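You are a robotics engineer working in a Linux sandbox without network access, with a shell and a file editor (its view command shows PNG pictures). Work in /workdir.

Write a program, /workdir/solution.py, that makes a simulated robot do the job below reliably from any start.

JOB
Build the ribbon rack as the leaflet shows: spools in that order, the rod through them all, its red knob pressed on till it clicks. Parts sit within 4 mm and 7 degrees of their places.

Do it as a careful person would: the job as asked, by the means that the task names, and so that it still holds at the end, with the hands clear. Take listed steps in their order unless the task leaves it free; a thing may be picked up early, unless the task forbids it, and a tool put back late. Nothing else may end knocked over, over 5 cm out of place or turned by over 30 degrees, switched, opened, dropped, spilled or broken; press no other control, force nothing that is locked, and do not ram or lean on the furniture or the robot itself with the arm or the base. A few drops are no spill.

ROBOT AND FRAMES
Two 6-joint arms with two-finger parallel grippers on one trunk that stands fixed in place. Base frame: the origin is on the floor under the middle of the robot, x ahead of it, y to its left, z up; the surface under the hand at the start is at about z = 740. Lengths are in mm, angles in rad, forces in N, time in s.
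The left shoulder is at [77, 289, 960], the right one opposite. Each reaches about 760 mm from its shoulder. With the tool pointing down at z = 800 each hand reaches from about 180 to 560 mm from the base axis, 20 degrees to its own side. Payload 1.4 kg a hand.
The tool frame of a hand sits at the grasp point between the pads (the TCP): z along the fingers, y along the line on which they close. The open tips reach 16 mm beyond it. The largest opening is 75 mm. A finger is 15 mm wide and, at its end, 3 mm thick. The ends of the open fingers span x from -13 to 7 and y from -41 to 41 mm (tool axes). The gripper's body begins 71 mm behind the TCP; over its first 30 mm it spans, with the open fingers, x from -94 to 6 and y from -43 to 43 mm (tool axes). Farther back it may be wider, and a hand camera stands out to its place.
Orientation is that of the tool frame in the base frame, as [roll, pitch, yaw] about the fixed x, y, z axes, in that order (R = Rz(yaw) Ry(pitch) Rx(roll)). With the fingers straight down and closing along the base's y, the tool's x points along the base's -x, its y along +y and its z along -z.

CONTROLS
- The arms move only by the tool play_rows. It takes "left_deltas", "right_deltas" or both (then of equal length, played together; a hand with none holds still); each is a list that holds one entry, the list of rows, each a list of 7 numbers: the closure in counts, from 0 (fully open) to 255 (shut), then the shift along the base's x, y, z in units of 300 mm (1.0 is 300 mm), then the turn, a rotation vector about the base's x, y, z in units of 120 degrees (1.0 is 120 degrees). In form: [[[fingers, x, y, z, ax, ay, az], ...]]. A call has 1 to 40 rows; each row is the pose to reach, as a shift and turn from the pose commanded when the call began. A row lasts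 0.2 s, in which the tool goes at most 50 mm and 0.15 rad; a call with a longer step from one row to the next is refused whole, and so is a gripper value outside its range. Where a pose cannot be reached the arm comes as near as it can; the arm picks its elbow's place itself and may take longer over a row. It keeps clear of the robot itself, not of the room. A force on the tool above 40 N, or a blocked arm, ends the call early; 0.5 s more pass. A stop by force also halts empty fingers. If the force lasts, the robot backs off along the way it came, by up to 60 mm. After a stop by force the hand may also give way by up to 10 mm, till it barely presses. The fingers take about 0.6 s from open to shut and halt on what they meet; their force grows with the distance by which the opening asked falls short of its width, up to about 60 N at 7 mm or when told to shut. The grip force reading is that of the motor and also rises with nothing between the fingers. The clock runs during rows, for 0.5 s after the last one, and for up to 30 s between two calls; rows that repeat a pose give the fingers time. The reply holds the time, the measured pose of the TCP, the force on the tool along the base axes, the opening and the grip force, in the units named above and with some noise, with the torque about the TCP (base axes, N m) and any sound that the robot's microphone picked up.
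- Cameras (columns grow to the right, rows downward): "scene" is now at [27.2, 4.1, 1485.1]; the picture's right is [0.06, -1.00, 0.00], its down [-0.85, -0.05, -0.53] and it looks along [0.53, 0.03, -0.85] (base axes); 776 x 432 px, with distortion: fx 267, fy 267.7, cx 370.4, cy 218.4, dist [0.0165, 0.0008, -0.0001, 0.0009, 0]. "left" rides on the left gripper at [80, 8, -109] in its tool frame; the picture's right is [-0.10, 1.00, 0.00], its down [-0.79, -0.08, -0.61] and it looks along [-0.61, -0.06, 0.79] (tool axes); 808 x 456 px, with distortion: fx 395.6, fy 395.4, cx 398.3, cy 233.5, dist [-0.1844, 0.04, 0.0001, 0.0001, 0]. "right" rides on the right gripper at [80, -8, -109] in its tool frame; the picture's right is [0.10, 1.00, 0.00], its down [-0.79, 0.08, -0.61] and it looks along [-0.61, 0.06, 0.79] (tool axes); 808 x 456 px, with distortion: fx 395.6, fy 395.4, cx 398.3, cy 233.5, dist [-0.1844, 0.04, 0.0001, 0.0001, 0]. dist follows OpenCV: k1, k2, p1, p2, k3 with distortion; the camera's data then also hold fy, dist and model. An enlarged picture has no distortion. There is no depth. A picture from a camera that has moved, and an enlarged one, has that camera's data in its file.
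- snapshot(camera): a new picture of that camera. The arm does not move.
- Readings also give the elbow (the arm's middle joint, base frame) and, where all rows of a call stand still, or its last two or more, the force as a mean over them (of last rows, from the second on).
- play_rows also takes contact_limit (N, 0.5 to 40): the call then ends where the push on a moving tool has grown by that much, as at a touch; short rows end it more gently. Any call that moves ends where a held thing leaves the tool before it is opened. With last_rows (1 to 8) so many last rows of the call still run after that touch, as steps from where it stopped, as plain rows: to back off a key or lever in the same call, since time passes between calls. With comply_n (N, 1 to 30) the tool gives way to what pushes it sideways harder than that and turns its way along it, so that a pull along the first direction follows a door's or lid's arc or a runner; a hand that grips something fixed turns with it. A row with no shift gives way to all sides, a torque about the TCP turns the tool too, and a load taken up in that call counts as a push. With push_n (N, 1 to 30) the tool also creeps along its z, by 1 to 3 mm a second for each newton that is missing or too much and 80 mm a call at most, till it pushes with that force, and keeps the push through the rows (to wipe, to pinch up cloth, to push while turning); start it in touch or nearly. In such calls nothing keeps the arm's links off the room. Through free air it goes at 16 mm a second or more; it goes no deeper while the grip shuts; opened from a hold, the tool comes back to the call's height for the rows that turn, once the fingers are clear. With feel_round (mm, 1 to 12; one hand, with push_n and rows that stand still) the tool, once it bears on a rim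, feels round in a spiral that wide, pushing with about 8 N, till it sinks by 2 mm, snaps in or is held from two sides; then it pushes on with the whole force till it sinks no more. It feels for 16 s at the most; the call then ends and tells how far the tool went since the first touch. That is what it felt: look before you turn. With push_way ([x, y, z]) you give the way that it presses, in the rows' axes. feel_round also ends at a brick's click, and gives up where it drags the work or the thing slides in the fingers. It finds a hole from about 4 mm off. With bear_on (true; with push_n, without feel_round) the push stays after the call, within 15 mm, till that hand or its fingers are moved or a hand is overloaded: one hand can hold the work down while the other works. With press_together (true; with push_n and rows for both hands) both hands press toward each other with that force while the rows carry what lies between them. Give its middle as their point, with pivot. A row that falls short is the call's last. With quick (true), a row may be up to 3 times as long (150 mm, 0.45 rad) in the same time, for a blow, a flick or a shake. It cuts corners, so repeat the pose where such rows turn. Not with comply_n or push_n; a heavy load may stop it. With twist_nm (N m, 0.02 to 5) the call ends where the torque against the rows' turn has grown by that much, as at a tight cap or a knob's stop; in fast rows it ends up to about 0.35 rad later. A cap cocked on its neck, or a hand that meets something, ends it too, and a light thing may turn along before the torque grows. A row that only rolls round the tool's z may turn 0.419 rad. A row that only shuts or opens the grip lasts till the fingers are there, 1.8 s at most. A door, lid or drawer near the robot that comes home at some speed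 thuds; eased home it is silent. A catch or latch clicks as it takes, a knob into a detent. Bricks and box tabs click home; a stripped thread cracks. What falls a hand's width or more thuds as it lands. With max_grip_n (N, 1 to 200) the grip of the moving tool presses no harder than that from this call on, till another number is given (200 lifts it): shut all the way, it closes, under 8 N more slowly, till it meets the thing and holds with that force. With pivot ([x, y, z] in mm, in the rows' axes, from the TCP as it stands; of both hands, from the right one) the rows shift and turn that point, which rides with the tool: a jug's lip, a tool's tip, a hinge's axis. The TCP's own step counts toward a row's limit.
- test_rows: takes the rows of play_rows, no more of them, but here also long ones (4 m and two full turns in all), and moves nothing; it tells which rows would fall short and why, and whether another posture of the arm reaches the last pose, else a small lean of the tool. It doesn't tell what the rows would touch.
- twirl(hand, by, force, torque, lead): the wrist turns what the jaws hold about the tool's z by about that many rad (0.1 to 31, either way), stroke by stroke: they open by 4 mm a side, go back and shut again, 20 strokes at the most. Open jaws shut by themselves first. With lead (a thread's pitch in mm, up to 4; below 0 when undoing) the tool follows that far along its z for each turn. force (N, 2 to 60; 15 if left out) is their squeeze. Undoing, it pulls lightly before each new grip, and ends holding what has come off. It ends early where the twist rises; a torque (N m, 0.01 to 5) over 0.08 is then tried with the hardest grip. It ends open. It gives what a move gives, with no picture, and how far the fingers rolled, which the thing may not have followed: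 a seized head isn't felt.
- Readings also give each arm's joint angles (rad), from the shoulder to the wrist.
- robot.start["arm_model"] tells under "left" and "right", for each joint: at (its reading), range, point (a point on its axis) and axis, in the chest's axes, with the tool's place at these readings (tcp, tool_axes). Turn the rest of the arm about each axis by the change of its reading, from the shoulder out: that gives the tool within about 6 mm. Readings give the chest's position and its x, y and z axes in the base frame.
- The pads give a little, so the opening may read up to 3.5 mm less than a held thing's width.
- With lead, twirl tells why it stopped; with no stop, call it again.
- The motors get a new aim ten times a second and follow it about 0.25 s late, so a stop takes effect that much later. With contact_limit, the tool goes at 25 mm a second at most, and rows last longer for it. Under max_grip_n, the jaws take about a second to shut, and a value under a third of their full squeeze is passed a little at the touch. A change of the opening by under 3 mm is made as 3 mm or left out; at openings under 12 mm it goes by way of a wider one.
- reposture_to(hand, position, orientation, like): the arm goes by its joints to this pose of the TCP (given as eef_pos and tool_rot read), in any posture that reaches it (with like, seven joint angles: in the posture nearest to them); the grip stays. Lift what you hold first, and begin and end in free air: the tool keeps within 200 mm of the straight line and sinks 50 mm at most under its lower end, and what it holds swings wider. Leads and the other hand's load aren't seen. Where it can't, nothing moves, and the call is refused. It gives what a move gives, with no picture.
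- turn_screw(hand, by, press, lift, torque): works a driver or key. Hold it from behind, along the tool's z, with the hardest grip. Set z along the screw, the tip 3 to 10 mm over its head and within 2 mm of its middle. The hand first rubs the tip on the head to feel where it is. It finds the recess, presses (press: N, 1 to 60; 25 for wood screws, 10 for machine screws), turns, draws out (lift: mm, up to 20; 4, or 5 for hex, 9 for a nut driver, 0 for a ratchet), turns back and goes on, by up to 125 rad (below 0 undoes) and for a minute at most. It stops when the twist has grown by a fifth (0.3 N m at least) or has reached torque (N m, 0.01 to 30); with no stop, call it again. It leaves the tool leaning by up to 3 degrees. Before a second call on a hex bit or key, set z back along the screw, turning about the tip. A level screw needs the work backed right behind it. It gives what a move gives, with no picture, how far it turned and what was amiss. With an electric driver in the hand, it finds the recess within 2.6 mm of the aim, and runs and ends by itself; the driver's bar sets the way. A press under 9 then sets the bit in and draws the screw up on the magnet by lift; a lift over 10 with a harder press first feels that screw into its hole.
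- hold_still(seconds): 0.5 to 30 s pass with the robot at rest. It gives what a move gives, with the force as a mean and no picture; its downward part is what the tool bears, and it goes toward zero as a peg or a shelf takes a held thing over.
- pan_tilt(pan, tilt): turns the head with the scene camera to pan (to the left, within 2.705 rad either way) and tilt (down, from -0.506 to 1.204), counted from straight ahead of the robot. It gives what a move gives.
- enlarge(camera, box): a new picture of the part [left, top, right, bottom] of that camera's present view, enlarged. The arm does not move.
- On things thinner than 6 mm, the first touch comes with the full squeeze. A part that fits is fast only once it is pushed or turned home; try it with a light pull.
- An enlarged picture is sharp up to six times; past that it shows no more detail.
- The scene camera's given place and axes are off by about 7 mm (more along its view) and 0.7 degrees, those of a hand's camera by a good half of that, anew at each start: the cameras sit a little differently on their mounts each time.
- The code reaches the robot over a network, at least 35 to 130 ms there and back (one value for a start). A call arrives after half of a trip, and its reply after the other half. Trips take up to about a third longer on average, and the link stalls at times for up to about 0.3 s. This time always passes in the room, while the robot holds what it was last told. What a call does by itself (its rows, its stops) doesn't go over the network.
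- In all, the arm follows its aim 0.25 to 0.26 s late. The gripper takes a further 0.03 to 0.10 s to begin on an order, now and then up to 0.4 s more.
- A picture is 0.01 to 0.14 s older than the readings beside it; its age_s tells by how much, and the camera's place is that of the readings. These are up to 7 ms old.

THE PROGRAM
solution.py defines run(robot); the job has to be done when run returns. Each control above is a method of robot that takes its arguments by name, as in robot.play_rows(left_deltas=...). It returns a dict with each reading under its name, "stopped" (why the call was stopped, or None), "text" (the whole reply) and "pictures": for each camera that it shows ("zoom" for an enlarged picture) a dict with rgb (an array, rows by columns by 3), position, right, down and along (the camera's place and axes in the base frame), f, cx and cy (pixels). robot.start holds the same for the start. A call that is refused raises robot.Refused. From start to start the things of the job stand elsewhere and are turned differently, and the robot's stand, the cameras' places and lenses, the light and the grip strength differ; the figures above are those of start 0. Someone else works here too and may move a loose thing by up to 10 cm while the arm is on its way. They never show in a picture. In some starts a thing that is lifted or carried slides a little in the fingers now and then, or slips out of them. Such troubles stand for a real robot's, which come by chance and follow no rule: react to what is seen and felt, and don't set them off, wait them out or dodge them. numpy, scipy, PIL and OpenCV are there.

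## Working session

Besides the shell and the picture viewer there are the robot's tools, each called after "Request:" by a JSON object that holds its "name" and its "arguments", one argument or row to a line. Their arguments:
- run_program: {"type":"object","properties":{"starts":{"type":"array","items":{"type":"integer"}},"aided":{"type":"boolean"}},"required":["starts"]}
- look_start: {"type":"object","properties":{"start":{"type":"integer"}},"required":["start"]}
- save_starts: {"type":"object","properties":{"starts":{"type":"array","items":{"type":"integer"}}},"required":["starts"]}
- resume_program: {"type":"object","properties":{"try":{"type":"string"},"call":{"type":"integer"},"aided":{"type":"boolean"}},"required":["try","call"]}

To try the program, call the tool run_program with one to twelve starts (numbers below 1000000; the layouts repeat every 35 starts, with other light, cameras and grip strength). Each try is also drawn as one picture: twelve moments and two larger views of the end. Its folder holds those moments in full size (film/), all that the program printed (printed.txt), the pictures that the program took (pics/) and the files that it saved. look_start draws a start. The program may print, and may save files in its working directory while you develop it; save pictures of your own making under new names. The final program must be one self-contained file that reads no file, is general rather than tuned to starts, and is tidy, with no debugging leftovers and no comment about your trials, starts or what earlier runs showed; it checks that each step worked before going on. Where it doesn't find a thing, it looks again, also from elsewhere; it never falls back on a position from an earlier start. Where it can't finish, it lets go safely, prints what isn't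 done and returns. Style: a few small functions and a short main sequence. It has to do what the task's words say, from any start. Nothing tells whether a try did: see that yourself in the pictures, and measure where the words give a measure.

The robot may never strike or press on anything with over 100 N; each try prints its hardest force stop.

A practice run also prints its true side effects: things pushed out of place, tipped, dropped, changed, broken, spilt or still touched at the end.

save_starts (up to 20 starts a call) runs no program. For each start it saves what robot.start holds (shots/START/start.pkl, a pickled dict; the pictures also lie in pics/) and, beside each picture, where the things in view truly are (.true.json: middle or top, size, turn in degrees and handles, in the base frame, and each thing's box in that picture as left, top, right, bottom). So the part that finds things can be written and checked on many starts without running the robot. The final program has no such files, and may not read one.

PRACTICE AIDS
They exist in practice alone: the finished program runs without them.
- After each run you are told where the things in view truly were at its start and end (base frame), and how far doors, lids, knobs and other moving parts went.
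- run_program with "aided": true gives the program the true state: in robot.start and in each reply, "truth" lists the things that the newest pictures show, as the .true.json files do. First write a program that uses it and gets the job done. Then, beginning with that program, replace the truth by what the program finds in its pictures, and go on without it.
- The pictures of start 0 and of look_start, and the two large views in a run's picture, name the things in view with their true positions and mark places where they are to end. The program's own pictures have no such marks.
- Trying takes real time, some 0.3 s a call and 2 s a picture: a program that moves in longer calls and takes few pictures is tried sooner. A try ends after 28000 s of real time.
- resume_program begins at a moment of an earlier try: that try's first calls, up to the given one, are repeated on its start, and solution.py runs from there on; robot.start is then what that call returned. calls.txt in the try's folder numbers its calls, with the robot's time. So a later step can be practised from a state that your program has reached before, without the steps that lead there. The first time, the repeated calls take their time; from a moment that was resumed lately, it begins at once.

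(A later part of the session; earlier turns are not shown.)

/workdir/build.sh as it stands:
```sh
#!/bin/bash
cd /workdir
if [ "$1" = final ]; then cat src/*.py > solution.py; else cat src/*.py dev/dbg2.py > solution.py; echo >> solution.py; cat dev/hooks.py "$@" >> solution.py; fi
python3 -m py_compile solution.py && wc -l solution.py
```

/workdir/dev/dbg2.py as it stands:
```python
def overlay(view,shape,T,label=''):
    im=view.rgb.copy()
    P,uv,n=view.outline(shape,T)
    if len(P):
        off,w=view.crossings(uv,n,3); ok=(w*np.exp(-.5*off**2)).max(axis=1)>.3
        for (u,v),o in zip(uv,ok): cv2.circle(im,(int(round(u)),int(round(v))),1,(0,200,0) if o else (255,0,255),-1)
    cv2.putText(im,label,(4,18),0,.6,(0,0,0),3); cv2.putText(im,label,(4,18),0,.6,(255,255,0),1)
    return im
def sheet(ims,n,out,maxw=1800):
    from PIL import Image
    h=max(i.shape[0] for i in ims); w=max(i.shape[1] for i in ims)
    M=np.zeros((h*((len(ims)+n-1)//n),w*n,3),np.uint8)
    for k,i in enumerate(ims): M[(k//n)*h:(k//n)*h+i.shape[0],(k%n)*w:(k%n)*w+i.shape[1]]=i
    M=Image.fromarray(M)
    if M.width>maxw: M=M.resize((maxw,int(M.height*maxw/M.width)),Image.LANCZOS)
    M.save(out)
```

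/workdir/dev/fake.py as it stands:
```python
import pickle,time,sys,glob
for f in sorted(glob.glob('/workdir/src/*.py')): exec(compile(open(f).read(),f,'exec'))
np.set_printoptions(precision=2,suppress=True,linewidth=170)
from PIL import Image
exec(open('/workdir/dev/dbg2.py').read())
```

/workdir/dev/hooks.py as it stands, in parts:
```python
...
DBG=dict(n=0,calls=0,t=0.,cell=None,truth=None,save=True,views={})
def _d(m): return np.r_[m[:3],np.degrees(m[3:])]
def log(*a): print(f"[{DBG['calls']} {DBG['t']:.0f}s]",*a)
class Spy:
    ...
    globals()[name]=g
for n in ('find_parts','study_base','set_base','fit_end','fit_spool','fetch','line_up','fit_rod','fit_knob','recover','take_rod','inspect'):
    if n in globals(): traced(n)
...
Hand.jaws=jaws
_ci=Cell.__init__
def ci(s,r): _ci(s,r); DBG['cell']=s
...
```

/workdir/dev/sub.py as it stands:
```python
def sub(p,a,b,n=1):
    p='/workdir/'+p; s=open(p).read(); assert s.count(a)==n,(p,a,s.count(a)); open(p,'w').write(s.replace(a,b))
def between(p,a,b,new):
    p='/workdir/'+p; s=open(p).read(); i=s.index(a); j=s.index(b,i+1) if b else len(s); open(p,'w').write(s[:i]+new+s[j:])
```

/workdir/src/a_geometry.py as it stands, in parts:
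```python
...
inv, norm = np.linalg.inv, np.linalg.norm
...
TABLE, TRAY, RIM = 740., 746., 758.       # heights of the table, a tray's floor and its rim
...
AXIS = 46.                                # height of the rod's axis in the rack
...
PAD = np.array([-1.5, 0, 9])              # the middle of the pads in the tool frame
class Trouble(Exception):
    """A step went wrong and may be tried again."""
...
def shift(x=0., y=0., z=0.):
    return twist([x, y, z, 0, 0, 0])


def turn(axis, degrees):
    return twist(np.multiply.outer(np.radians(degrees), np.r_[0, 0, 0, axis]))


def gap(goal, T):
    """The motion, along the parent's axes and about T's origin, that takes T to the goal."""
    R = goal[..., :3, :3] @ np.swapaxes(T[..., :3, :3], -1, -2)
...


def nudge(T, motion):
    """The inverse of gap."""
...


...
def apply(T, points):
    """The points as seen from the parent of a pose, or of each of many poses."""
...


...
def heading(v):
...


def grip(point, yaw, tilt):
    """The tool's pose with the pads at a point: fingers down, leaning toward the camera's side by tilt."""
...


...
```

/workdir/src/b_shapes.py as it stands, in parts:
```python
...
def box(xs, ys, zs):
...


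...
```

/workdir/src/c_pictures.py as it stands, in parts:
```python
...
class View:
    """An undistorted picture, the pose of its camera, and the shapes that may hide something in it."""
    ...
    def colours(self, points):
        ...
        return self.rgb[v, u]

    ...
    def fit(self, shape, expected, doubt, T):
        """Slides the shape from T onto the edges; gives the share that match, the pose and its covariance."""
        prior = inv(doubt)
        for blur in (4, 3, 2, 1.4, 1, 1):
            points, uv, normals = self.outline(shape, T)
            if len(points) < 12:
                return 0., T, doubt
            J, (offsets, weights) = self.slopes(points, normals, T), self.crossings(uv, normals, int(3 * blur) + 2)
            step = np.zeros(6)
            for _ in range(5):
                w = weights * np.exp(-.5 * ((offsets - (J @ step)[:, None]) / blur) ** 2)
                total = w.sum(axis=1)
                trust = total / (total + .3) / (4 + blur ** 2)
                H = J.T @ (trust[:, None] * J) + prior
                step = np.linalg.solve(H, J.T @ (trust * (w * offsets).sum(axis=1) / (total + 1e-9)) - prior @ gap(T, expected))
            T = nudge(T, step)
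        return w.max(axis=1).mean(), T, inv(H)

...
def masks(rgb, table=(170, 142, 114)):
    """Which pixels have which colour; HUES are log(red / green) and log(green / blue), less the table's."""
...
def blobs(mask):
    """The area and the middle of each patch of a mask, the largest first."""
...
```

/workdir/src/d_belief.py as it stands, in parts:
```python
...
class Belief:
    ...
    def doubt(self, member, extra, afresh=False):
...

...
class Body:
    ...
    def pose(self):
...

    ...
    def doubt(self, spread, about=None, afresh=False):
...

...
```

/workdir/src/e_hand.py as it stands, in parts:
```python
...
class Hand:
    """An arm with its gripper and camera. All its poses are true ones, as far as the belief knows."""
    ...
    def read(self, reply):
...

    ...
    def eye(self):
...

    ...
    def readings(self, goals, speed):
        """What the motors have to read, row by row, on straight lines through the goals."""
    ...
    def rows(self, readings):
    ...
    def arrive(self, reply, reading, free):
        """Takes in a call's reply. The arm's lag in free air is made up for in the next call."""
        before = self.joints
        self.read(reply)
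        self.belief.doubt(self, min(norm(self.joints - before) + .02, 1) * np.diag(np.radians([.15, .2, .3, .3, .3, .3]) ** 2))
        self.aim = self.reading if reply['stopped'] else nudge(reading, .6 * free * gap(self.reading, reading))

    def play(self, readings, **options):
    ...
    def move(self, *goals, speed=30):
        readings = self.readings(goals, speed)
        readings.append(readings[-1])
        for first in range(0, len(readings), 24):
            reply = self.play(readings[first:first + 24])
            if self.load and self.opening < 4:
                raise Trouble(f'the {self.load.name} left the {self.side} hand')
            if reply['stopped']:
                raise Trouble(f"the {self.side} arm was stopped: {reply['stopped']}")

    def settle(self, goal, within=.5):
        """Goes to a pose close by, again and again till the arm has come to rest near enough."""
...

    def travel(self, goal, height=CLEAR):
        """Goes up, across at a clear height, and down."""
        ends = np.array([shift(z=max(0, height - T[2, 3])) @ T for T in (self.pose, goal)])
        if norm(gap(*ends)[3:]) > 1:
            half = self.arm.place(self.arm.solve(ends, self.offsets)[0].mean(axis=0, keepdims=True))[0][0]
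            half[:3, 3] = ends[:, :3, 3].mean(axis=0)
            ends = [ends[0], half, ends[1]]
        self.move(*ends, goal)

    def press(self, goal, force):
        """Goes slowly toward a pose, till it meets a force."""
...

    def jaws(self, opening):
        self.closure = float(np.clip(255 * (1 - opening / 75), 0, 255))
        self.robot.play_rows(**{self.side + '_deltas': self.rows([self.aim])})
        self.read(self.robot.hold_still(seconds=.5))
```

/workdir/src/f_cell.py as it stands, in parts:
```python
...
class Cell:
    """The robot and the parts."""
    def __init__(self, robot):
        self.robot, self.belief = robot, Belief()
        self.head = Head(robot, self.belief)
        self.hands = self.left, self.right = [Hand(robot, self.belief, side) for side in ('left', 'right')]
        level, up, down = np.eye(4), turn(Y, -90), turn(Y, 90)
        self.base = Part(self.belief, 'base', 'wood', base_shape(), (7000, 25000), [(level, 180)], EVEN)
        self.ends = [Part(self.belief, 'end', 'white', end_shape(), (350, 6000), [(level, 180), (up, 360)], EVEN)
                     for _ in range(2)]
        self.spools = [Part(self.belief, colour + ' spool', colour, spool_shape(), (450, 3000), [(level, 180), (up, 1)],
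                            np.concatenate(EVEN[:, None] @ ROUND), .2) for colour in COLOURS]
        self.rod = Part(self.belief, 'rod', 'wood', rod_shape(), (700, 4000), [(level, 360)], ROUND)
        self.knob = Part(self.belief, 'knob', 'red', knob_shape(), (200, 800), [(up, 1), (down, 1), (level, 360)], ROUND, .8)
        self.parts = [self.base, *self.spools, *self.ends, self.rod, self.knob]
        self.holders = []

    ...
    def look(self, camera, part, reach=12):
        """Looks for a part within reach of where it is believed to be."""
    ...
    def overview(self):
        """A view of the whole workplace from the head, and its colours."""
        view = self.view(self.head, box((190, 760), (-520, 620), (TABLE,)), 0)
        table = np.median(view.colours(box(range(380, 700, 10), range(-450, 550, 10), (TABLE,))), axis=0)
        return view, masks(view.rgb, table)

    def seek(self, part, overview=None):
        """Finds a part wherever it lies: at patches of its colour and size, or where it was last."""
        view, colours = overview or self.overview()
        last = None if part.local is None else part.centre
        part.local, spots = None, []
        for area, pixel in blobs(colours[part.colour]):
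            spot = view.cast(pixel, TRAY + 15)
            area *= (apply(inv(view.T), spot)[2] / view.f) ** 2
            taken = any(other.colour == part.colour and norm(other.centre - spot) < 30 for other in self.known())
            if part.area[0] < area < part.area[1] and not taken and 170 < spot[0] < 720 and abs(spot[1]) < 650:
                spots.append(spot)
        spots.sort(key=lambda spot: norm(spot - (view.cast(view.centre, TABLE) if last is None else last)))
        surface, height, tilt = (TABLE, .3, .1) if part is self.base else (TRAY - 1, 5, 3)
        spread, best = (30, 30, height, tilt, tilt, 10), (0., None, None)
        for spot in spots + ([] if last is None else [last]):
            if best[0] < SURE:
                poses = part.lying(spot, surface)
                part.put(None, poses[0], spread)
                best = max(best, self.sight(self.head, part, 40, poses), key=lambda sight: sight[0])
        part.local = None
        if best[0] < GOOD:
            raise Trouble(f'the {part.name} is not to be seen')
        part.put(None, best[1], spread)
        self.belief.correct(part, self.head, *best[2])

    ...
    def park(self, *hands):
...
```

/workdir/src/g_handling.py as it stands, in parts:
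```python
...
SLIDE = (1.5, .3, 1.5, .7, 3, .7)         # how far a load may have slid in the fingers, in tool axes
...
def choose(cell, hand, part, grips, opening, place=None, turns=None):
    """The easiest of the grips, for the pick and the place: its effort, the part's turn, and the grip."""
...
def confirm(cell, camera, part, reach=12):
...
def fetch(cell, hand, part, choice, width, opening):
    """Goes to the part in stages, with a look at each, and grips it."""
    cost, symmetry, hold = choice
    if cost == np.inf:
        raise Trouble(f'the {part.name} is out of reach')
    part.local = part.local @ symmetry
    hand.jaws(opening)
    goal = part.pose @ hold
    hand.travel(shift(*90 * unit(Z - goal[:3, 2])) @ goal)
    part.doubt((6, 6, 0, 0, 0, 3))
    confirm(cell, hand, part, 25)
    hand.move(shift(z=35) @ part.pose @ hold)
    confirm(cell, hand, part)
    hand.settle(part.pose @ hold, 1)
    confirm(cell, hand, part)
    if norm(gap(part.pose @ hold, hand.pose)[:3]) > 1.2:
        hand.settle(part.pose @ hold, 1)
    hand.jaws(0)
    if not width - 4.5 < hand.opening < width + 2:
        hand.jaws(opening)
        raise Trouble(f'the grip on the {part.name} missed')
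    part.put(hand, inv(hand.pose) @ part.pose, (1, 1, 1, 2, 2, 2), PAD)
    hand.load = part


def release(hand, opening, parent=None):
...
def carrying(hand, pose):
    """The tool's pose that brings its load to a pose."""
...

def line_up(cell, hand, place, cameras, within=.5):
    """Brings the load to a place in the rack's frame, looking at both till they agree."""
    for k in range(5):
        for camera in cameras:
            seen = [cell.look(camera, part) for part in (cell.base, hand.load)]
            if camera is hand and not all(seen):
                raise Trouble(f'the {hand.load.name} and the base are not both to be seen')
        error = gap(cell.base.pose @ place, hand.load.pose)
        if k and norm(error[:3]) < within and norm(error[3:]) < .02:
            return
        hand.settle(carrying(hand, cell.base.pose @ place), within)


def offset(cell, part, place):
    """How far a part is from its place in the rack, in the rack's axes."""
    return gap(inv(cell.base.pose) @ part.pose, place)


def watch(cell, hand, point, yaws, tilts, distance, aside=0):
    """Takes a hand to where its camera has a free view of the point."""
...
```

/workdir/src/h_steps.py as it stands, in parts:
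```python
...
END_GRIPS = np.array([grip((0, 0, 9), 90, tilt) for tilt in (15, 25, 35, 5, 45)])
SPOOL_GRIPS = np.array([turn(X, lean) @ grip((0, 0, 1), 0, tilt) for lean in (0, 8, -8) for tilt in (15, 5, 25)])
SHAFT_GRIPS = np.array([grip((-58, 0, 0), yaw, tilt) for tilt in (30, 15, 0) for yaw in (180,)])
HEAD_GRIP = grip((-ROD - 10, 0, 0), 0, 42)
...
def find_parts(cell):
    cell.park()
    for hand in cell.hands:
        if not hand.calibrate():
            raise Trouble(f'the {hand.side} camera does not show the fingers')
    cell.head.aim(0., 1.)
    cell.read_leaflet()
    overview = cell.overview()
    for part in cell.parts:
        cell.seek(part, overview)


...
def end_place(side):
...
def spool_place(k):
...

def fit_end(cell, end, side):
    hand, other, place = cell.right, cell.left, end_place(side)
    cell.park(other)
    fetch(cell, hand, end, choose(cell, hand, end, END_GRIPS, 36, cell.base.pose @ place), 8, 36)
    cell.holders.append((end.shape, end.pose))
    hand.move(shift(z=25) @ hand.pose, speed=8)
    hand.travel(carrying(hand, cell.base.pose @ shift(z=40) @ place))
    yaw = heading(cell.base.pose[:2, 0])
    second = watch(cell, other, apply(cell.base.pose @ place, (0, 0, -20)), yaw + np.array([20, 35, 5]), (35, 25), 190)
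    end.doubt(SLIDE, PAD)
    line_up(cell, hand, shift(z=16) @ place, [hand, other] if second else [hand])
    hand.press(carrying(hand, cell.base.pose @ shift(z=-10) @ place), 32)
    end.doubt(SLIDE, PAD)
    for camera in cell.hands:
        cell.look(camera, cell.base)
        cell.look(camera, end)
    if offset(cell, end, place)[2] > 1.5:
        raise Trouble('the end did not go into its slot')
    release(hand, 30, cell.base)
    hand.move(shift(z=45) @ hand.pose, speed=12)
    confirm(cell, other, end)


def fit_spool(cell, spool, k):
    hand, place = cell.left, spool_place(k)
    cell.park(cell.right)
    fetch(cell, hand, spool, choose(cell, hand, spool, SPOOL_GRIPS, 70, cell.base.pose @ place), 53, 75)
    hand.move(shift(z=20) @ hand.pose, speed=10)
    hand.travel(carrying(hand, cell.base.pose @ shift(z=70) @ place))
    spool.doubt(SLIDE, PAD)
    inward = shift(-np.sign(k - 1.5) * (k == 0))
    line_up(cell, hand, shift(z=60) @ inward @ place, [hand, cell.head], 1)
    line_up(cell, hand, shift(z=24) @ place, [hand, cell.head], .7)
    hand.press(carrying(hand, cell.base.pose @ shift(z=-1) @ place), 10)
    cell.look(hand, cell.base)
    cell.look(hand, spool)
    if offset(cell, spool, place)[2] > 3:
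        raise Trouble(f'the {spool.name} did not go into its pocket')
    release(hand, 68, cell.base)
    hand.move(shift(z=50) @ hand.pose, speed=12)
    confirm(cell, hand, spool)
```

View /tmp/a.png

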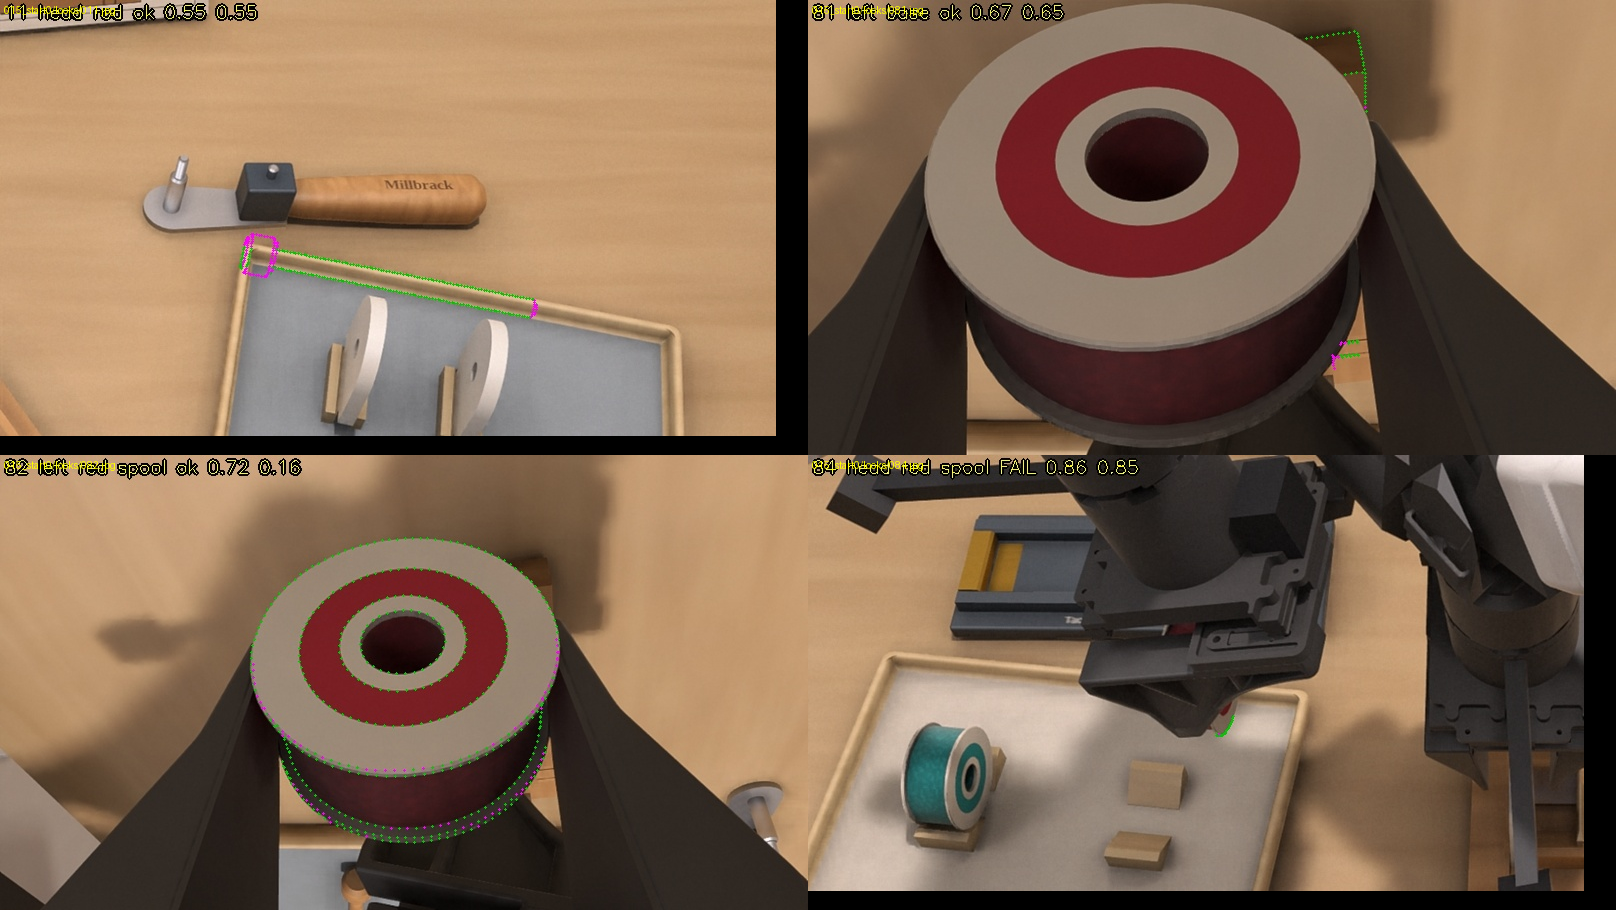

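```bash
cd /workdir; python3 - <<'E'
exec(open('dev/sub.py').read())
sub('dev/hooks.py',"_ci=Cell.__init__","""_arrive=Hand.arrive
def arrive(s,reply,reading,free):
    _arrive(s,reply,reading,free)
    e=_d(gap(reading,s.reading))
    if free and (norm(e[:3])>6 or norm(e[3:])>2): log('   SHORT',s.side,e,reply['text'][:400].replace('\\n',' | '))
Hand.arrive=arrive
_overview=Cell.overview
def overview(s):
    r=_overview(s); cv2.imwrite('overview%d.png'%DBG['calls'],r[0].rgb[...,::-1]); pickle.dump((r[0].T,r[0].f,r[0].centre),open('overview%d.pkl'%DBG['calls'],'wb')); return r
Cell.overview=overview
_ci=Cell.__init__""")
E
./build.sh
```

```text
1132 solution.py
```

Request:
{"name": "run_program", "arguments": {
  "starts": [0]
}}

```text
start 0: the program ran to its end; ended at 205 s after 187 calls; force stops 0; side effects: rr red is still touched; picture: runs/016_start0/film.png
truly, at the start (base frame, mm): ribbon rack base middle [451.0, -31.0, 759.0], turned -150.0 degrees; red ribbon spool middle [429.0, 216.0, 773.0], turned -6.0 degrees; yellow ribbon spool middle [310.0, 329.0, 773.0], turned -6.0 degrees; teal ribbon spool middle [439.0, 315.0, 773.0], turned -6.0 degrees; purple ribbon spool middle [300.0, 230.0, 773.0], turned -6.0 degrees; white rack end middle [464.0, -261.0, 781.0], turned -104.0 degrees; white rack end middle [450.0, -319.0, 781.0], turned -104.0 degrees; wooden ribbon rod middle [315.0, -281.0, 760.0], turned -100.0 degrees; red end knob middle [388.0, -366.0, 754.0], turned -104.0 degrees; ribbon rod tray middle [384.0, -298.0, 748.0], turned -104.0 degrees; ribbon spool tray middle [369.0, 273.0, 749.0], turned -96.0 degrees; roller handle middle [590.0, -261.0, 765.0], turned -90.0 degrees; iron type holder middle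 [590.0, 240.0, 750.0], turned -90.0 degrees
truly, at the end (base frame, mm): ribbon rack base middle [424.0, -39.0, 759.0], turned -90.0 degrees; red ribbon spool middle [425.0, 170.0, 892.0], turned -20.0 degrees; yellow ribbon spool middle [310.0, 329.0, 774.0], turned -6.0 degrees; teal ribbon spool middle [440.0, 315.0, 774.0], turned -6.0 degrees; purple ribbon spool middle [300.0, 230.0, 774.0], turned -6.0 degrees; white rack end middle [424.0, -98.0, 781.0], turned -90.0 degrees; white rack end middle [424.0, 21.0, 781.0], turned -90.0 degrees; wooden ribbon rod middle [315.0, -282.0, 760.0], turned -81.0 degrees; red end knob middle [388.0, -366.0, 754.0], turned -104.0 degrees; ribbon spool tray middle [370.0, 273.0, 749.0], turned -96.0 degrees; iron type holder middle [590.0, 240.0, 750.0], turned -90.0 degrees; ribbon rod tray middle [384.0, -298.0, 748.0], turned -104.0 degrees; roller handle middle [590.0, -261.0, 765.0], turned -90.0 degrees; ribbon rack leaflet middle [812.0, 2.0, 873.0], turned -83.0 degrees
eft_gripper_width: 52.9 | left_grip_force: 60.4 | left_joint angles: [0.328, 0.45, 0.0, 1.571, 1.052, 1.293, -1.321] | left_elbow: [188.2, 256.9, 1198.1] | left hand out of reach, approached as far as the arm can: row 6 (row 6: the arm would meet the 
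[182 204s] >> line_up left   1
[183 204s]  look 79 left base ok 0.62 0.42 [-0.   2.6 -2.3  0.3  0.2  0.3]
[184 204s]  look 80 left red spool ok 0.73 0.15 [ 0.5  0.4  1.1 -0.2 -0.   0.2]
[185 204s]  look 81 head base ok 0.67 0.67 [ 0.3 -0.  -0.2 -0.   0.   0. ]
[186 204s]  look 82 head red spool FAIL 0.89 0.89 [ 0.1  0.6  1.   0.1 -0.  -0. ]
[186 204s] Traceback (most recent call last):
  File "solution.py", line 1128, in run
    try: _run(Spy(robot))
         ~~~~^^^^^^^^^^^^
  File "solution.py", line 1040, in run
    fit_spool(cell, spool, k)
    ~~~~~~~~~^^^^^^^^^^^^^^^^
  File "solution.py", line 1098, in g
    r=f(*a,**k)
  File "solution.py", line 1020, in fit_spool
    line_up(cell, hand, shift(z=60) @ inward @ place, [hand, cell.head], 1)
    ~~~~~~~^^^^^^^^^^^^^^^^^^^^^^^^^^^^^^^^^^^^^^^^^^^^^^^^^^^^^^^^^^^^^^^^
  File "solution.py", line 1098, in g
    r=f(*a,**k)
  File "solution.py", line 861, in line_up
    hand.settle(carrying(hand, cell.base.pose @ place), within)
    ~~~~~~~~~~~^^^^^^^^^^^^^^^^^^^^^^^^^^^^^^^^^^^^^^^^^^^^^^^^
  File "solution.py", line 643, in settle
    self.move(goal, speed=8)
    ~~~~~~~~~^^^^^^^^^^^^^^^
  File "solution.py", line 634, in move
    reply = self.play(readings[first:first + 24])
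  File "solution.py", line 626, in play
    reply = self.robot.play_rows(**{self.side + '_deltas': self.rows(readings)}, **options)
  File "solution.py", line 1070, in g
    r=f(**kw); DBG['calls']+=1; DBG['t']=r.get('time',DBG['t']) or DBG['t']
           ~~~~~~~~~~~~^^
Refused: row 1 steps farther than a row can; nothing moved

[186 204s] offsets left [ 0.8 -0.1  0.4 -0.1  1.1 -0.2]
[186 204s] offsets right [-0.1  0.2  0.5  0.9  2.1  2.8]
[186 204s] base [420.4 -39.9 758. ] -91
[186 204s] red spool [423.6 167.1 889.5] -96
[186 204s] yellow spool [313.3 332.4 765. ] 83
[186 204s] teal spool [442.6 316.4 766.8] 83
[186 204s] purple spool [300.2 230.7 768.4] 83
[186 204s] end [420.1 -99.  778.6] -91
[186 204s] end [421.   19.4 778.9] -91
[186 204s] rod [ 309.5 -282.   757.8] -104
[186 204s] knob [ 381.4 -366.5  751. ] -49
```

```bash
cd /workdir; grep SHORT runs/016_start0/printed.txt | cut -c1-600; ls runs/016_start0; cat > dev/showmask.py <<'E'
exec(open('/workdir/dev/fake.py').read())
COL={'table':(90,90,90),'wood':(200,120,0),'white':(255,255,255),'blue':(0,0,120),'red':(255,0,0),'yellow':(255,255,0),'teal':(0,200,200),'purple':(160,0,255)}
ims=[]
for f in sys.argv[1:]:
    rgb=np.array(Image.open(f)); T,ff,c=pickle.load(open(f[:-3]+'pkl','rb'))
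    v=View(dict(rgb=rgb,f=ff,cx=c[0],cy=c[1]),T)
    table=np.median(v.colours(box(range(380,700,10),range(-450,550,10),(TABLE,))),axis=0); print(table)
    m=masks(rgb,table); im=np.zeros_like(rgb)
    for k in m: im[m[k]>0]=COL[k]
    ims+=[rgb,im]
sheet(ims,2,'/tmp/a.png')
E
python3 dev/showmask.py runs/016_start0/overview8.png
```

```text
[164 184s]    SHORT right [ 0.2 -0.3 29.1 -0.1  0.2  0.1] time: 183.9 | left_eef_pos: [386.1, 127.4, 933.0] | left_tool_rot: [-3.135, 0.62, 1.918] | left_wrist_force: [-0.3, -0.3, 0.1] | left_moment: [0.02, 0.0, 0.03] | left_gripper_width: 75.1 | left_grip_force: 0.1 | left_joint angles: [0.36, 0.12, 0.0, 1.934, 0.658, 1.108, -0.763] | left_elbow: [109.0, 281.9, 1222.1] | right_eef_pos: [414.8, 27.0, 818.3] | right_tool_rot: [3.103, 0.318, -3.105] | right_wrist_force: [-0.6, 
[166 185s]    SHORT right [-158.7 -517.8  172.3    1.3   16.   -19.4] time: 185.0 | left_eef_pos: [386.1, 127.4, 933.0] | left_tool_rot: [-3.135, 0.62, 1.918] | left_wrist_force: [-0.3, 0.5, -0.3] | left_moment: [0.02, 0.03, 0.03] | left_gripper_width: 75.1 | left_grip_force: 0.1 | left_joint angles: [0.36, 0.122, 0.0, 1.934, 0.658, 1.108, -0.763] | left_elbow: [109.0, 281.9, 1222.1] | right_eef_pos: [414.8, 27.1, 818.3] | right_tool_rot: [3.103, 0.318, -3.105] | right_wrist_force: [0.3,
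[182 204s]    SHORT left [  -1.7 -166.2  -30.9   -0.1    0.4    5. ] time: 203.5 | left_eef_pos: [425.8, 171.1, 899.5] | left_tool_rot: [3.142, 0.286, 1.482] | left_wrist_force: [-1.4, 0.4, -0.5] | left_moment: [-0.02, -0.02, -0.04] | left_gripper_width: 52.9 | left_grip_force: 60.4 | left_joint angles: [0.328, 0.45, 0.0, 1.571, 1.052, 1.293, -1.321] | left_elbow: [188.2, 256.9, 1198.1] | left hand out of reach, approached as far as the arm can: row 6 (row 6: the arm would meet the 
calls.txt
film
film.png
looks
overview23.pkl
overview23.png
overview43.pkl
overview43.png
overview8.pkl
overview8.png
pics
printed.txt
solution.py
[197. 157. 119.]
```

View /tmp/a.png

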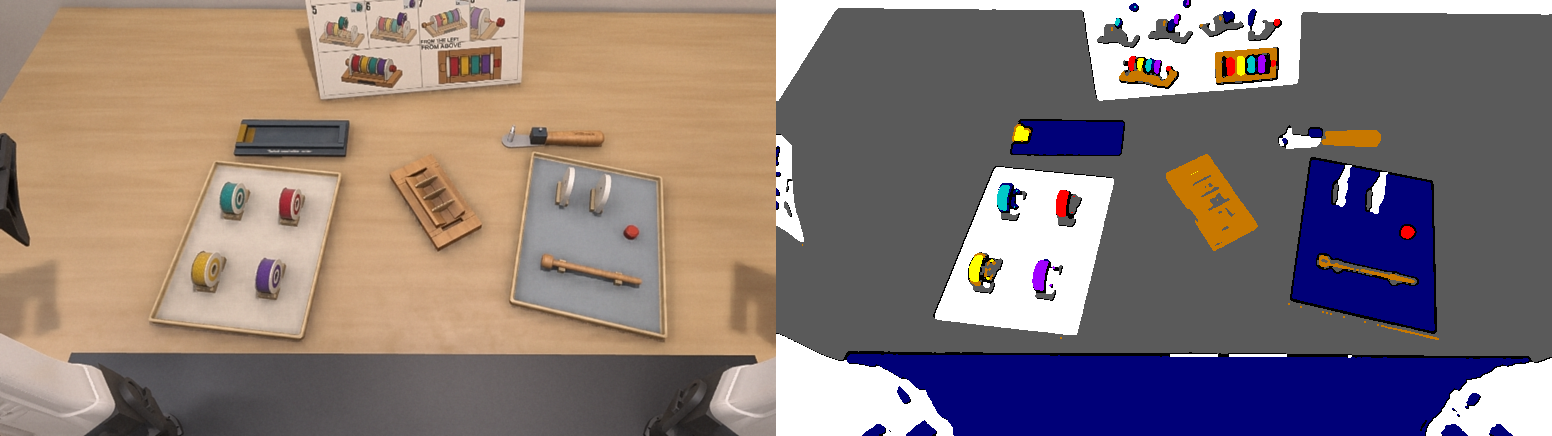

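```bash
cd /workdir; sed -i "s/reply\['text'\]\[:400\].replace('\\\\n',' | ')/' | '.join(l for l in reply['text'].split('\\\\n') if ': [' not in l[:30] and len(l)>34)/" dev/hooks.py; grep SHORT dev/hooks.py; cat > /tmp/t.py <<'E'
def run(robot):
    c=Cell(Spy(robot)); L,R=c.hands
    R.travel(grip((415,27,830),0,15))
    print(R.reading[:3,3])
    for y in (260,220,190,160,130,100):
        rd=L.readings([grip((386,y,930),-70,35)],30)
        r=robot.test_rows(left_deltas=L.rows(rd)); print(y,r['text'],{k:v for k,v in r.items() if k not in('text',)} if y==100 else '')
    rd=L.readings([grip((386,50,930),-70,35)],30)
    r=L.play(rd); print(r['text'],r['stopped'],list(r))
    p=L.reading
    r=robot.play_rows(left_deltas=[[[0]*7]*3]); L.read(r); print(r['text']); print(gap(L.reading,p))
E
./build.sh /tmp/t.py
```

```text
    if free and (norm(e[:3])>6 or norm(e[3:])>2): log('   SHORT',s.side,e,' | '.join(l for l in reply['text'].split('\n') if ': [' not in l[:30] and len(l)>34))
1143 solution.py
```

Request:
{"name": "run_program", "arguments": {
  "starts": [0]
}}

```text
start 0: the program ran to its end; ended at 5 s after 9 calls; force stops 0; side effects: none; picture: runs/017_start0/film.png
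truly, at the start (base frame, mm): ribbon rack base middle [451.0, -31.0, 759.0], turned -150.0 degrees; red ribbon spool middle [429.0, 216.0, 773.0], turned -6.0 degrees; yellow ribbon spool middle [310.0, 329.0, 773.0], turned -6.0 degrees; teal ribbon spool middle [439.0, 315.0, 773.0], turned -6.0 degrees; purple ribbon spool middle [300.0, 230.0, 773.0], turned -6.0 degrees; white rack end middle [464.0, -261.0, 781.0], turned -104.0 degrees; white rack end middle [450.0, -319.0, 781.0], turned -104.0 degrees; wooden ribbon rod middle [315.0, -281.0, 760.0], turned -100.0 degrees; red end knob middle [388.0, -366.0, 754.0], turned -104.0 degrees; ribbon rod tray middle [384.0, -298.0, 748.0], turned -104.0 degrees; ribbon spool tray middle [369.0, 273.0, 749.0], turned -96.0 degrees; roller handle middle [590.0, -261.0, 765.0], turned -90.0 degrees; iron type holder middle [590.0, 240.0, 750.0], turned -90.0 degrees
truly, at the end (base frame, mm): ribbon rack base middle [451.0, -31.0, 759.0], turned -150.0 degrees; red ribbon spool middle [429.0, 216.0, 773.0], turned -6.0 degrees; yellow ribbon spool middle [310.0, 329.0, 773.0], turned -6.0 degrees; teal ribbon spool middle [439.0, 315.0, 773.0], turned -6.0 degrees; purple ribbon spool middle [300.0, 230.0, 773.0], turned -6.0 degrees; white rack end middle [464.0, -261.0, 781.0], turned -104.0 degrees; white rack end middle [450.0, -319.0, 781.0], turned -104.0 degrees; wooden ribbon rod middle [315.0, -281.0, 760.0], turned -100.0 degrees; red end knob middle [388.0, -366.0, 754.0], turned -104.0 degrees; ribbon spool tray middle [369.0, 273.0, 749.0], turned -96.0 degrees; ribbon rod tray middle [384.0, -298.0, 748.0], turned -104.0 degrees; roller handle middle [590.0, -261.0, 765.0], turned -90.0 degrees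; iron type holder middle [590.0, 240.0, 750.0], turned -90.0 degrees; ribbon rack leaflet middle [812.0, 2.0, 873.0], turned -83.0 degrees
ut of reach, approached as far as the arm can: row 1 (row 1: the arm would meet the other arm; short by 6.0 mm and 0.105 rad) | left joints allow a turn about the tool's z of: [0.0, -1.396]
time: 3.7
left_eef_pos: [318.7, 102.0, 964.6]
left_tool_rot: [3.14, 0.003, 3.14]
left_wrist_force: [-0.5, 0.9, -0.7]
left_moment: [-0.04, 0.0, 0.0]
left_gripper_width: 75.1
left_grip_force: 0.0
left_joint angles: [0.581, 0.344, 0.0, 1.48, 1.314, 1.574, 0.579]
left_elbow: [151.0, 240.0, 1208.1]
left hand out of reach, approached as far as the arm can: row 1 (row 1: the arm would meet the other arm; short by 6.0 mm and 0.105 rad)
right_eef_pos: [390.4, -28.3, 919.7]
right_tool_rot: [3.135, 0.197, -3.136]
right_wrist_force: [-2.4, -1.4, 0.2]
right_moment: [0.01, 0.02, -0.08]
right_gripper_width: 75.1
right_grip_force: 0.1
right_joint angles: [0.672, 0.611, 0.0, 1.246, 1.124, 1.688, 0.656]
right_elbow: [194.1, -193.0, 1176.0]
left joints allow a turn about the tool's z of: [0.0, -1.396]
chest position: [0.1, -0.1, 960.0]
chest axes: [[1.0, 0.0, 0.0], [0.0, 1.0, 0.0], [0.0, 0.0, 1.0]]
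head pan, tilt: [0.058, 1.011] None ['stopped', 'text', 'time', 'left_eef_pos', 'left_tool_rot', 'left_wrist_force', 'left_moment', 'left_gripper_width', 'left_grip_force', 'left_joint angles', 'left_elbow', 'left hand out of reach, approached as far as the arm can', 'right_eef_pos', 'right_tool_rot', 'right_wrist_force', 'right_moment', 'right_gripper_width', 'right_grip_force', 'right_joint angles', 'right_elbow', "left joints allow a turn about the tool's z of", 'chest position', 'chest axes', 'head pan, tilt', 'pictures']
time: 4.9
left_eef_pos: [318.7, 102.0, 964.6]
left_tool_rot: [3.14, 0.003, 3.14]
left_wrist_force: [0.0, 1.2, 0.0]
left_mean force: [-0.16, 0.24, -0.23]
left_moment: [-0.01, 0.03, -0.01]
left_gripper_width: 75.1
left_grip_force: 0.0
left_joint angles: [0.581, 0.344, 0.0, 1.48, 1.314, 1.574, 0.579]
left_elbow: [151.0, 240.0, 1208.1]
right_eef_pos: [390.4, -28.2, 919.7]
right_tool_rot: [3.135, 0.197, -3.136]
right_wrist_force: [-2.1, -0.7, -1.3]
right_mean force: [-1.42, -1.51, -0.55]
right_moment: [0.0, -0.03, 0.0]
right_gripper_width: 75.1
right_grip_force: 0.1
right_joint angles: [0.672, 0.611, 0.0, 1.246, 1.124, 1.688, 0.656]
right_elbow: [194.1, -193.0, 1176.0]
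left joints allow a turn about the tool's z of: [0.0, -1.396]
chest position: [0.1, -0.1, 960.0]
chest axes: [[1.0, 0.0, 0.0], [0.0, 1.0, 0.0], [0.0, 0.0, 1.0]]
head pan, tilt: [0.058, 1.011]
[0. 0. 0. 0. 0. 0.]
```

```bash
cd /workdir; grep -v '^\(left\|right\)_' runs/017_start0/printed.txt | cut -c1-900
```

```text
[1 2s]    SHORT right [ 20.7  55.4 -81.3  -0.4  -3.7  -0.3] right hand out of reach, approached as far as the arm can: row 8 (row 8: the arm would meet the other arm; short by 4.0 mm and 0.0 rad) | right joints allow a turn about the tool's z of: [1.396, 0.0]
[390.5 -28.4 919.6]
260 every row is in reach 
220 every row is in reach 
190 every row is in reach 
160 every row is in reach 
130 every row is in reach 
100 every row is in reach {'stopped': None, 'every row is in reach': '', 'pictures': {}}
[2 4s]    SHORT left [ 65.1 -46.  -28.1 -21.3 -30.3 -67.7] left hand out of reach, approached as far as the arm can: row 1 (row 1: the arm would meet the other arm; short by 6.0 mm and 0.105 rad) | left joints allow a turn about the tool's z of: [0.0, -1.396]
time: 3.7
left hand out of reach, approached as far as the arm can: row 1 (row 1: the arm would meet the other arm; short by 6.0 mm and 0.105 rad)
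left joints allow a turn about the tool's z of: [0.0, -1.396]
chest position: [0.1, -0.1, 960.0]
chest axes: [[1.0, 0.0, 0.0], [0.0, 1.0, 0.0], [0.0, 0.0, 1.0]]
head pan, tilt: [0.058, 1.011] None ['stopped', 'text', 'time', 'left_eef_pos', 'left_tool_rot', 'left_wrist_force', 'left_moment', 'left_gripper_width', 'left_grip_force', 'left_joint angles', 'left_elbow', 'left hand out of reach, approached as far as the arm can', 'right_eef_pos', 'right_tool_rot', 'right_wrist_force', 'right_moment', 'right_gripper_width', 'right_grip_force', 'right_joint angles', 'right_elbow', "left joints allow a turn about the tool's z of", 'chest position', 'chest axes', 'head pan, tilt', 'pictures']
time: 4.9
left joints allow a turn about the tool's z of: [0.0, -1.396]
chest position: [0.1, -0.1, 960.0]
chest axes: [[1.0, 0.0, 0.0], [0.0, 1.0, 0.0], [0.0, 0.0, 1.0]]
head pan, tilt: [0.058, 1.011]
[0. 0. 0. 0. 0. 0.]
```

```bash
cd /workdir; python3 - <<'E'
exec(open('dev/sub.py').read())
sub('src/c_pictures.py','''        return w.max(axis=1).mean(), T, inv(H)''','''        surprise = gap(T, expected) @ prior @ gap(T, expected)
        return (w.max(axis=1).sum() - surprise) / len(w), T, inv(H)''')
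sub('src/e_hand.py','''        self.aim = self.reading if reply['stopped'] else nudge(reading, .6 * free * gap(self.reading, reading))
''','''        halted = reply['stopped'] or 'out of reach' in reply['text']
        self.aim = self.reading if halted else nudge(reading, .6 * free * gap(self.reading, reading))
''')
between('src/e_hand.py','            if reply[\'stopped\']:\n                raise','    def travel','''            if reply['stopped'] or norm(gap(self.reading, part[-1])[:3]) > 15:
                raise Trouble(f'the {self.side} arm did not get through')

''')
sub('src/e_hand.py','''        for first in range(0, len(readings), 24):
            reply = self.play(readings[first:first + 24])
''','''        for part in np.array_split(readings, len(readings) // 30 + 1):
            reply = self.play(part)
''')
sub('src/f_cell.py',"box((190, 760), (-520, 620), (TABLE,)), 0)","[(250, -430, TABLE), (250, 560, TABLE), (720, 0, TABLE)], 0)")
sub('src/f_cell.py',"(700, 4000)","(350, 4000)")
sub('src/f_cell.py',"in blobs(colours[part.colour]):","in blobs(colours[part.colour]) + blobs(colours[part.colour] | colours['table']):")
sub('src/f_cell.py',"""            if part.area[0] < area < part.area[1] and not taken and""","""            taken |= any(norm(other - spot) < 15 for other in spots)
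            if part.area[0] < area < part.area[1] and not taken and""")
sub('src/g_handling.py','''    hand.settle(part.pose @ hold, 1)
    confirm(cell, hand, part)
    if norm(gap(part.pose @ hold, hand.pose)[:3]) > 1.2:
        hand.settle(part.pose @ hold, 1)
''','''    hand.move(part.pose @ hold, speed=10)
    for _ in range(3):
        confirm(cell, hand, part)
        if norm(gap(part.pose @ hold, hand.pose)[:3]) < 1.2:
            break
        hand.move(part.pose @ hold, speed=10)
''')
between('src/g_handling.py','def line_up','def offset','''def steer(cell, hand, place, within):
    """Moves the load toward a place in the rack's frame, again and again till it rests near enough."""
    for _ in range(5):
        hand.move(carrying(hand, cell.base.pose @ place), speed=10)
        if (abs(offset(cell, hand.load, place)[:3]) < within).all():
            return


def regard(cell, part, cameras):
    """Looks at the base and a part with each camera; one at least has to show both."""
    if not any([all([cell.look(camera, cell.base), cell.look(camera, part)]) for camera in cameras]):
        raise Trouble(f'the {part.name} and the base are not both to be seen')


def line_up(cell, hand, place, cameras, within):
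    """Brings the load to a place in the rack's frame, looking at both till they agree."""
    for _ in range(4):
        steer(cell, hand, place, np.multiply(within, .8))
        regard(cell, hand.load, cameras)
        error = offset(cell, hand.load, place)
        if (abs(error[:3]) < within).all() and norm(error[3:]) < .02:
            return


''')
between('src/h_steps.py','def fit_end',None,'''def fit_end(cell, end, side):
    hand, other, place = cell.right, cell.left, end_place(side)
    cell.park(other)
    fetch(cell, hand, end, choose(cell, hand, end, END_GRIPS, 36, cell.base.pose @ place), 8, 36)
    cell.holders.append((end.shape, end.pose))
    hand.move(shift(z=25) @ hand.pose, speed=8)
    hand.travel(carrying(hand, cell.base.pose @ shift(z=40) @ place))
    yaw = heading(cell.base.pose[:2, 0])
    second = watch(cell, other, apply(cell.base.pose, place[:3, 3]), yaw + np.array([20, 35, 5]), (42, 35), 260)
    cameras = [other, hand] if second else [hand]
    end.doubt(SLIDE, PAD)
    regard(cell, end, cameras)
    line_up(cell, hand, shift(z=16) @ place, cameras, (.5, .8, 1.5))
    hand.press(carrying(hand, cell.base.pose @ shift(z=-10) @ place), 32)
    end.doubt(SLIDE, PAD)
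    regard(cell, end, cameras)
    if offset(cell, end, place)[2] > 1.5:
        raise Trouble('the end did not go into its slot')
    hand.ease()
    release(hand, 30, cell.base)
    hand.move(shift(z=45) @ hand.pose, speed=12)
    confirm(cell, other, end)


def fit_spool(cell, spool, k):
    hand, other, place = cell.left, cell.right, spool_place(k)
    if k == 0:
        cell.park(hand)
    second = watch(cell, other, apply(cell.base.pose, (0, 0, AXIS)), (45, 30, 60), (42, 35), 290)
    cameras = [other, hand] if second else [hand, cell.head]
    fetch(cell, hand, spool, choose(cell, hand, spool, SPOOL_GRIPS, 70, cell.base.pose @ place), 53, 75)
    hand.move(shift(z=20) @ hand.pose, speed=10)
    hand.travel(carrying(hand, cell.base.pose @ shift(z=75) @ place))
    spool.doubt(SLIDE, PAD)
    regard(cell, spool, cameras)
    inward = shift((2.5, 1, 1, -1.8)[k])
    line_up(cell, hand, shift(z=60) @ inward @ place, cameras, (1, 2, 2))
    hand.move(carrying(hand, cell.base.pose @ shift(z=35) @ inward @ place), speed=8)
    line_up(cell, hand, shift(z=22) @ inward @ inv(inward) @ shift(inward[0, 3] * .3 * (k in (0, 3))) @ place, cameras, (.7, 1.5, 2))
    hand.press(carrying(hand, cell.base.pose @ shift(z=-1) @ place), 10)
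    spool.doubt(SLIDE, PAD)
    regard(cell, spool, cameras)
    if offset(cell, spool, place)[2] > 3:
        raise Trouble(f'the {spool.name} did not go into its pocket')
    release(hand, 68, cell.base)
    hand.move(shift(z=50) @ hand.pose, speed=12)
    confirm(cell, hand, spool)
    offset(cell, spool, place)


def take_rod(cell):
    """The right hand brings the rod, and the left hand takes it by the head."""
    rod, left, right = cell.rod, cell.left, cell.right
    cell.park(left)
    meeting = shift(360, -50, 900) @ turn(Z, -90)
    fetch(cell, right, rod, choose(cell, right, rod, SHAFT_GRIPS, 36, meeting), 10, 36)
    cell.holders.append((rod.shape, rod.pose))
    right.move(shift(z=20) @ right.pose, speed=10)
    right.travel(carrying(right, meeting))
    rod.doubt(SLIDE, PAD)
    confirm(cell, right, rod)
    fetch(cell, left, rod, (0, np.eye(4), HEAD_GRIP), 22, 45)
    right.load = None
    right.jaws(45)
    right.move(right.pose @ shift(z=-50))


def rod_place(tip):
    return shift(tip, 0, AXIS)


def fit_rod(cell):
    rod, hand, other = cell.rod, cell.left, cell.right
    take_rod(cell)
    second = watch(cell, other, apply(cell.base.pose, (-40, 0, AXIS)), (30, 15, 45), (42, 35), 290)
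    cameras = [hand, cell.head]
    hand.travel(carrying(hand, cell.base.pose @ shift(z=30) @ rod_place(-85)))
    rod.doubt(SLIDE, PAD)
    regard(cell, rod, cameras)
    line_up(cell, hand, rod_place(-68), cameras, (2, .6, .6))
    for tip in (-45, -10, 25, 50, 65, 80):
        hand.press(carrying(hand, cell.base.pose @ rod_place(tip)), 10)
        cell.base.doubt((3, 3, 0, 0, 0, 2))
        rod.doubt(SLIDE, PAD)
        regard(cell, rod, cameras)
        offset(cell, rod, rod_place(tip))


''')
sub('src/e_hand.py','''    def jaws(''','''    def ease(self):
        """Stops pressing on whatever the tool touches."""
        self.play([self.reading] * 2, contact_limit=40)

    def jaws(''')
sub('src/z_main.py','    cell.park()','    fit_rod(cell)')
sub('dev/hooks.py',"'line_up',","")
E
./build.sh
```

```text
1190 solution.py
```

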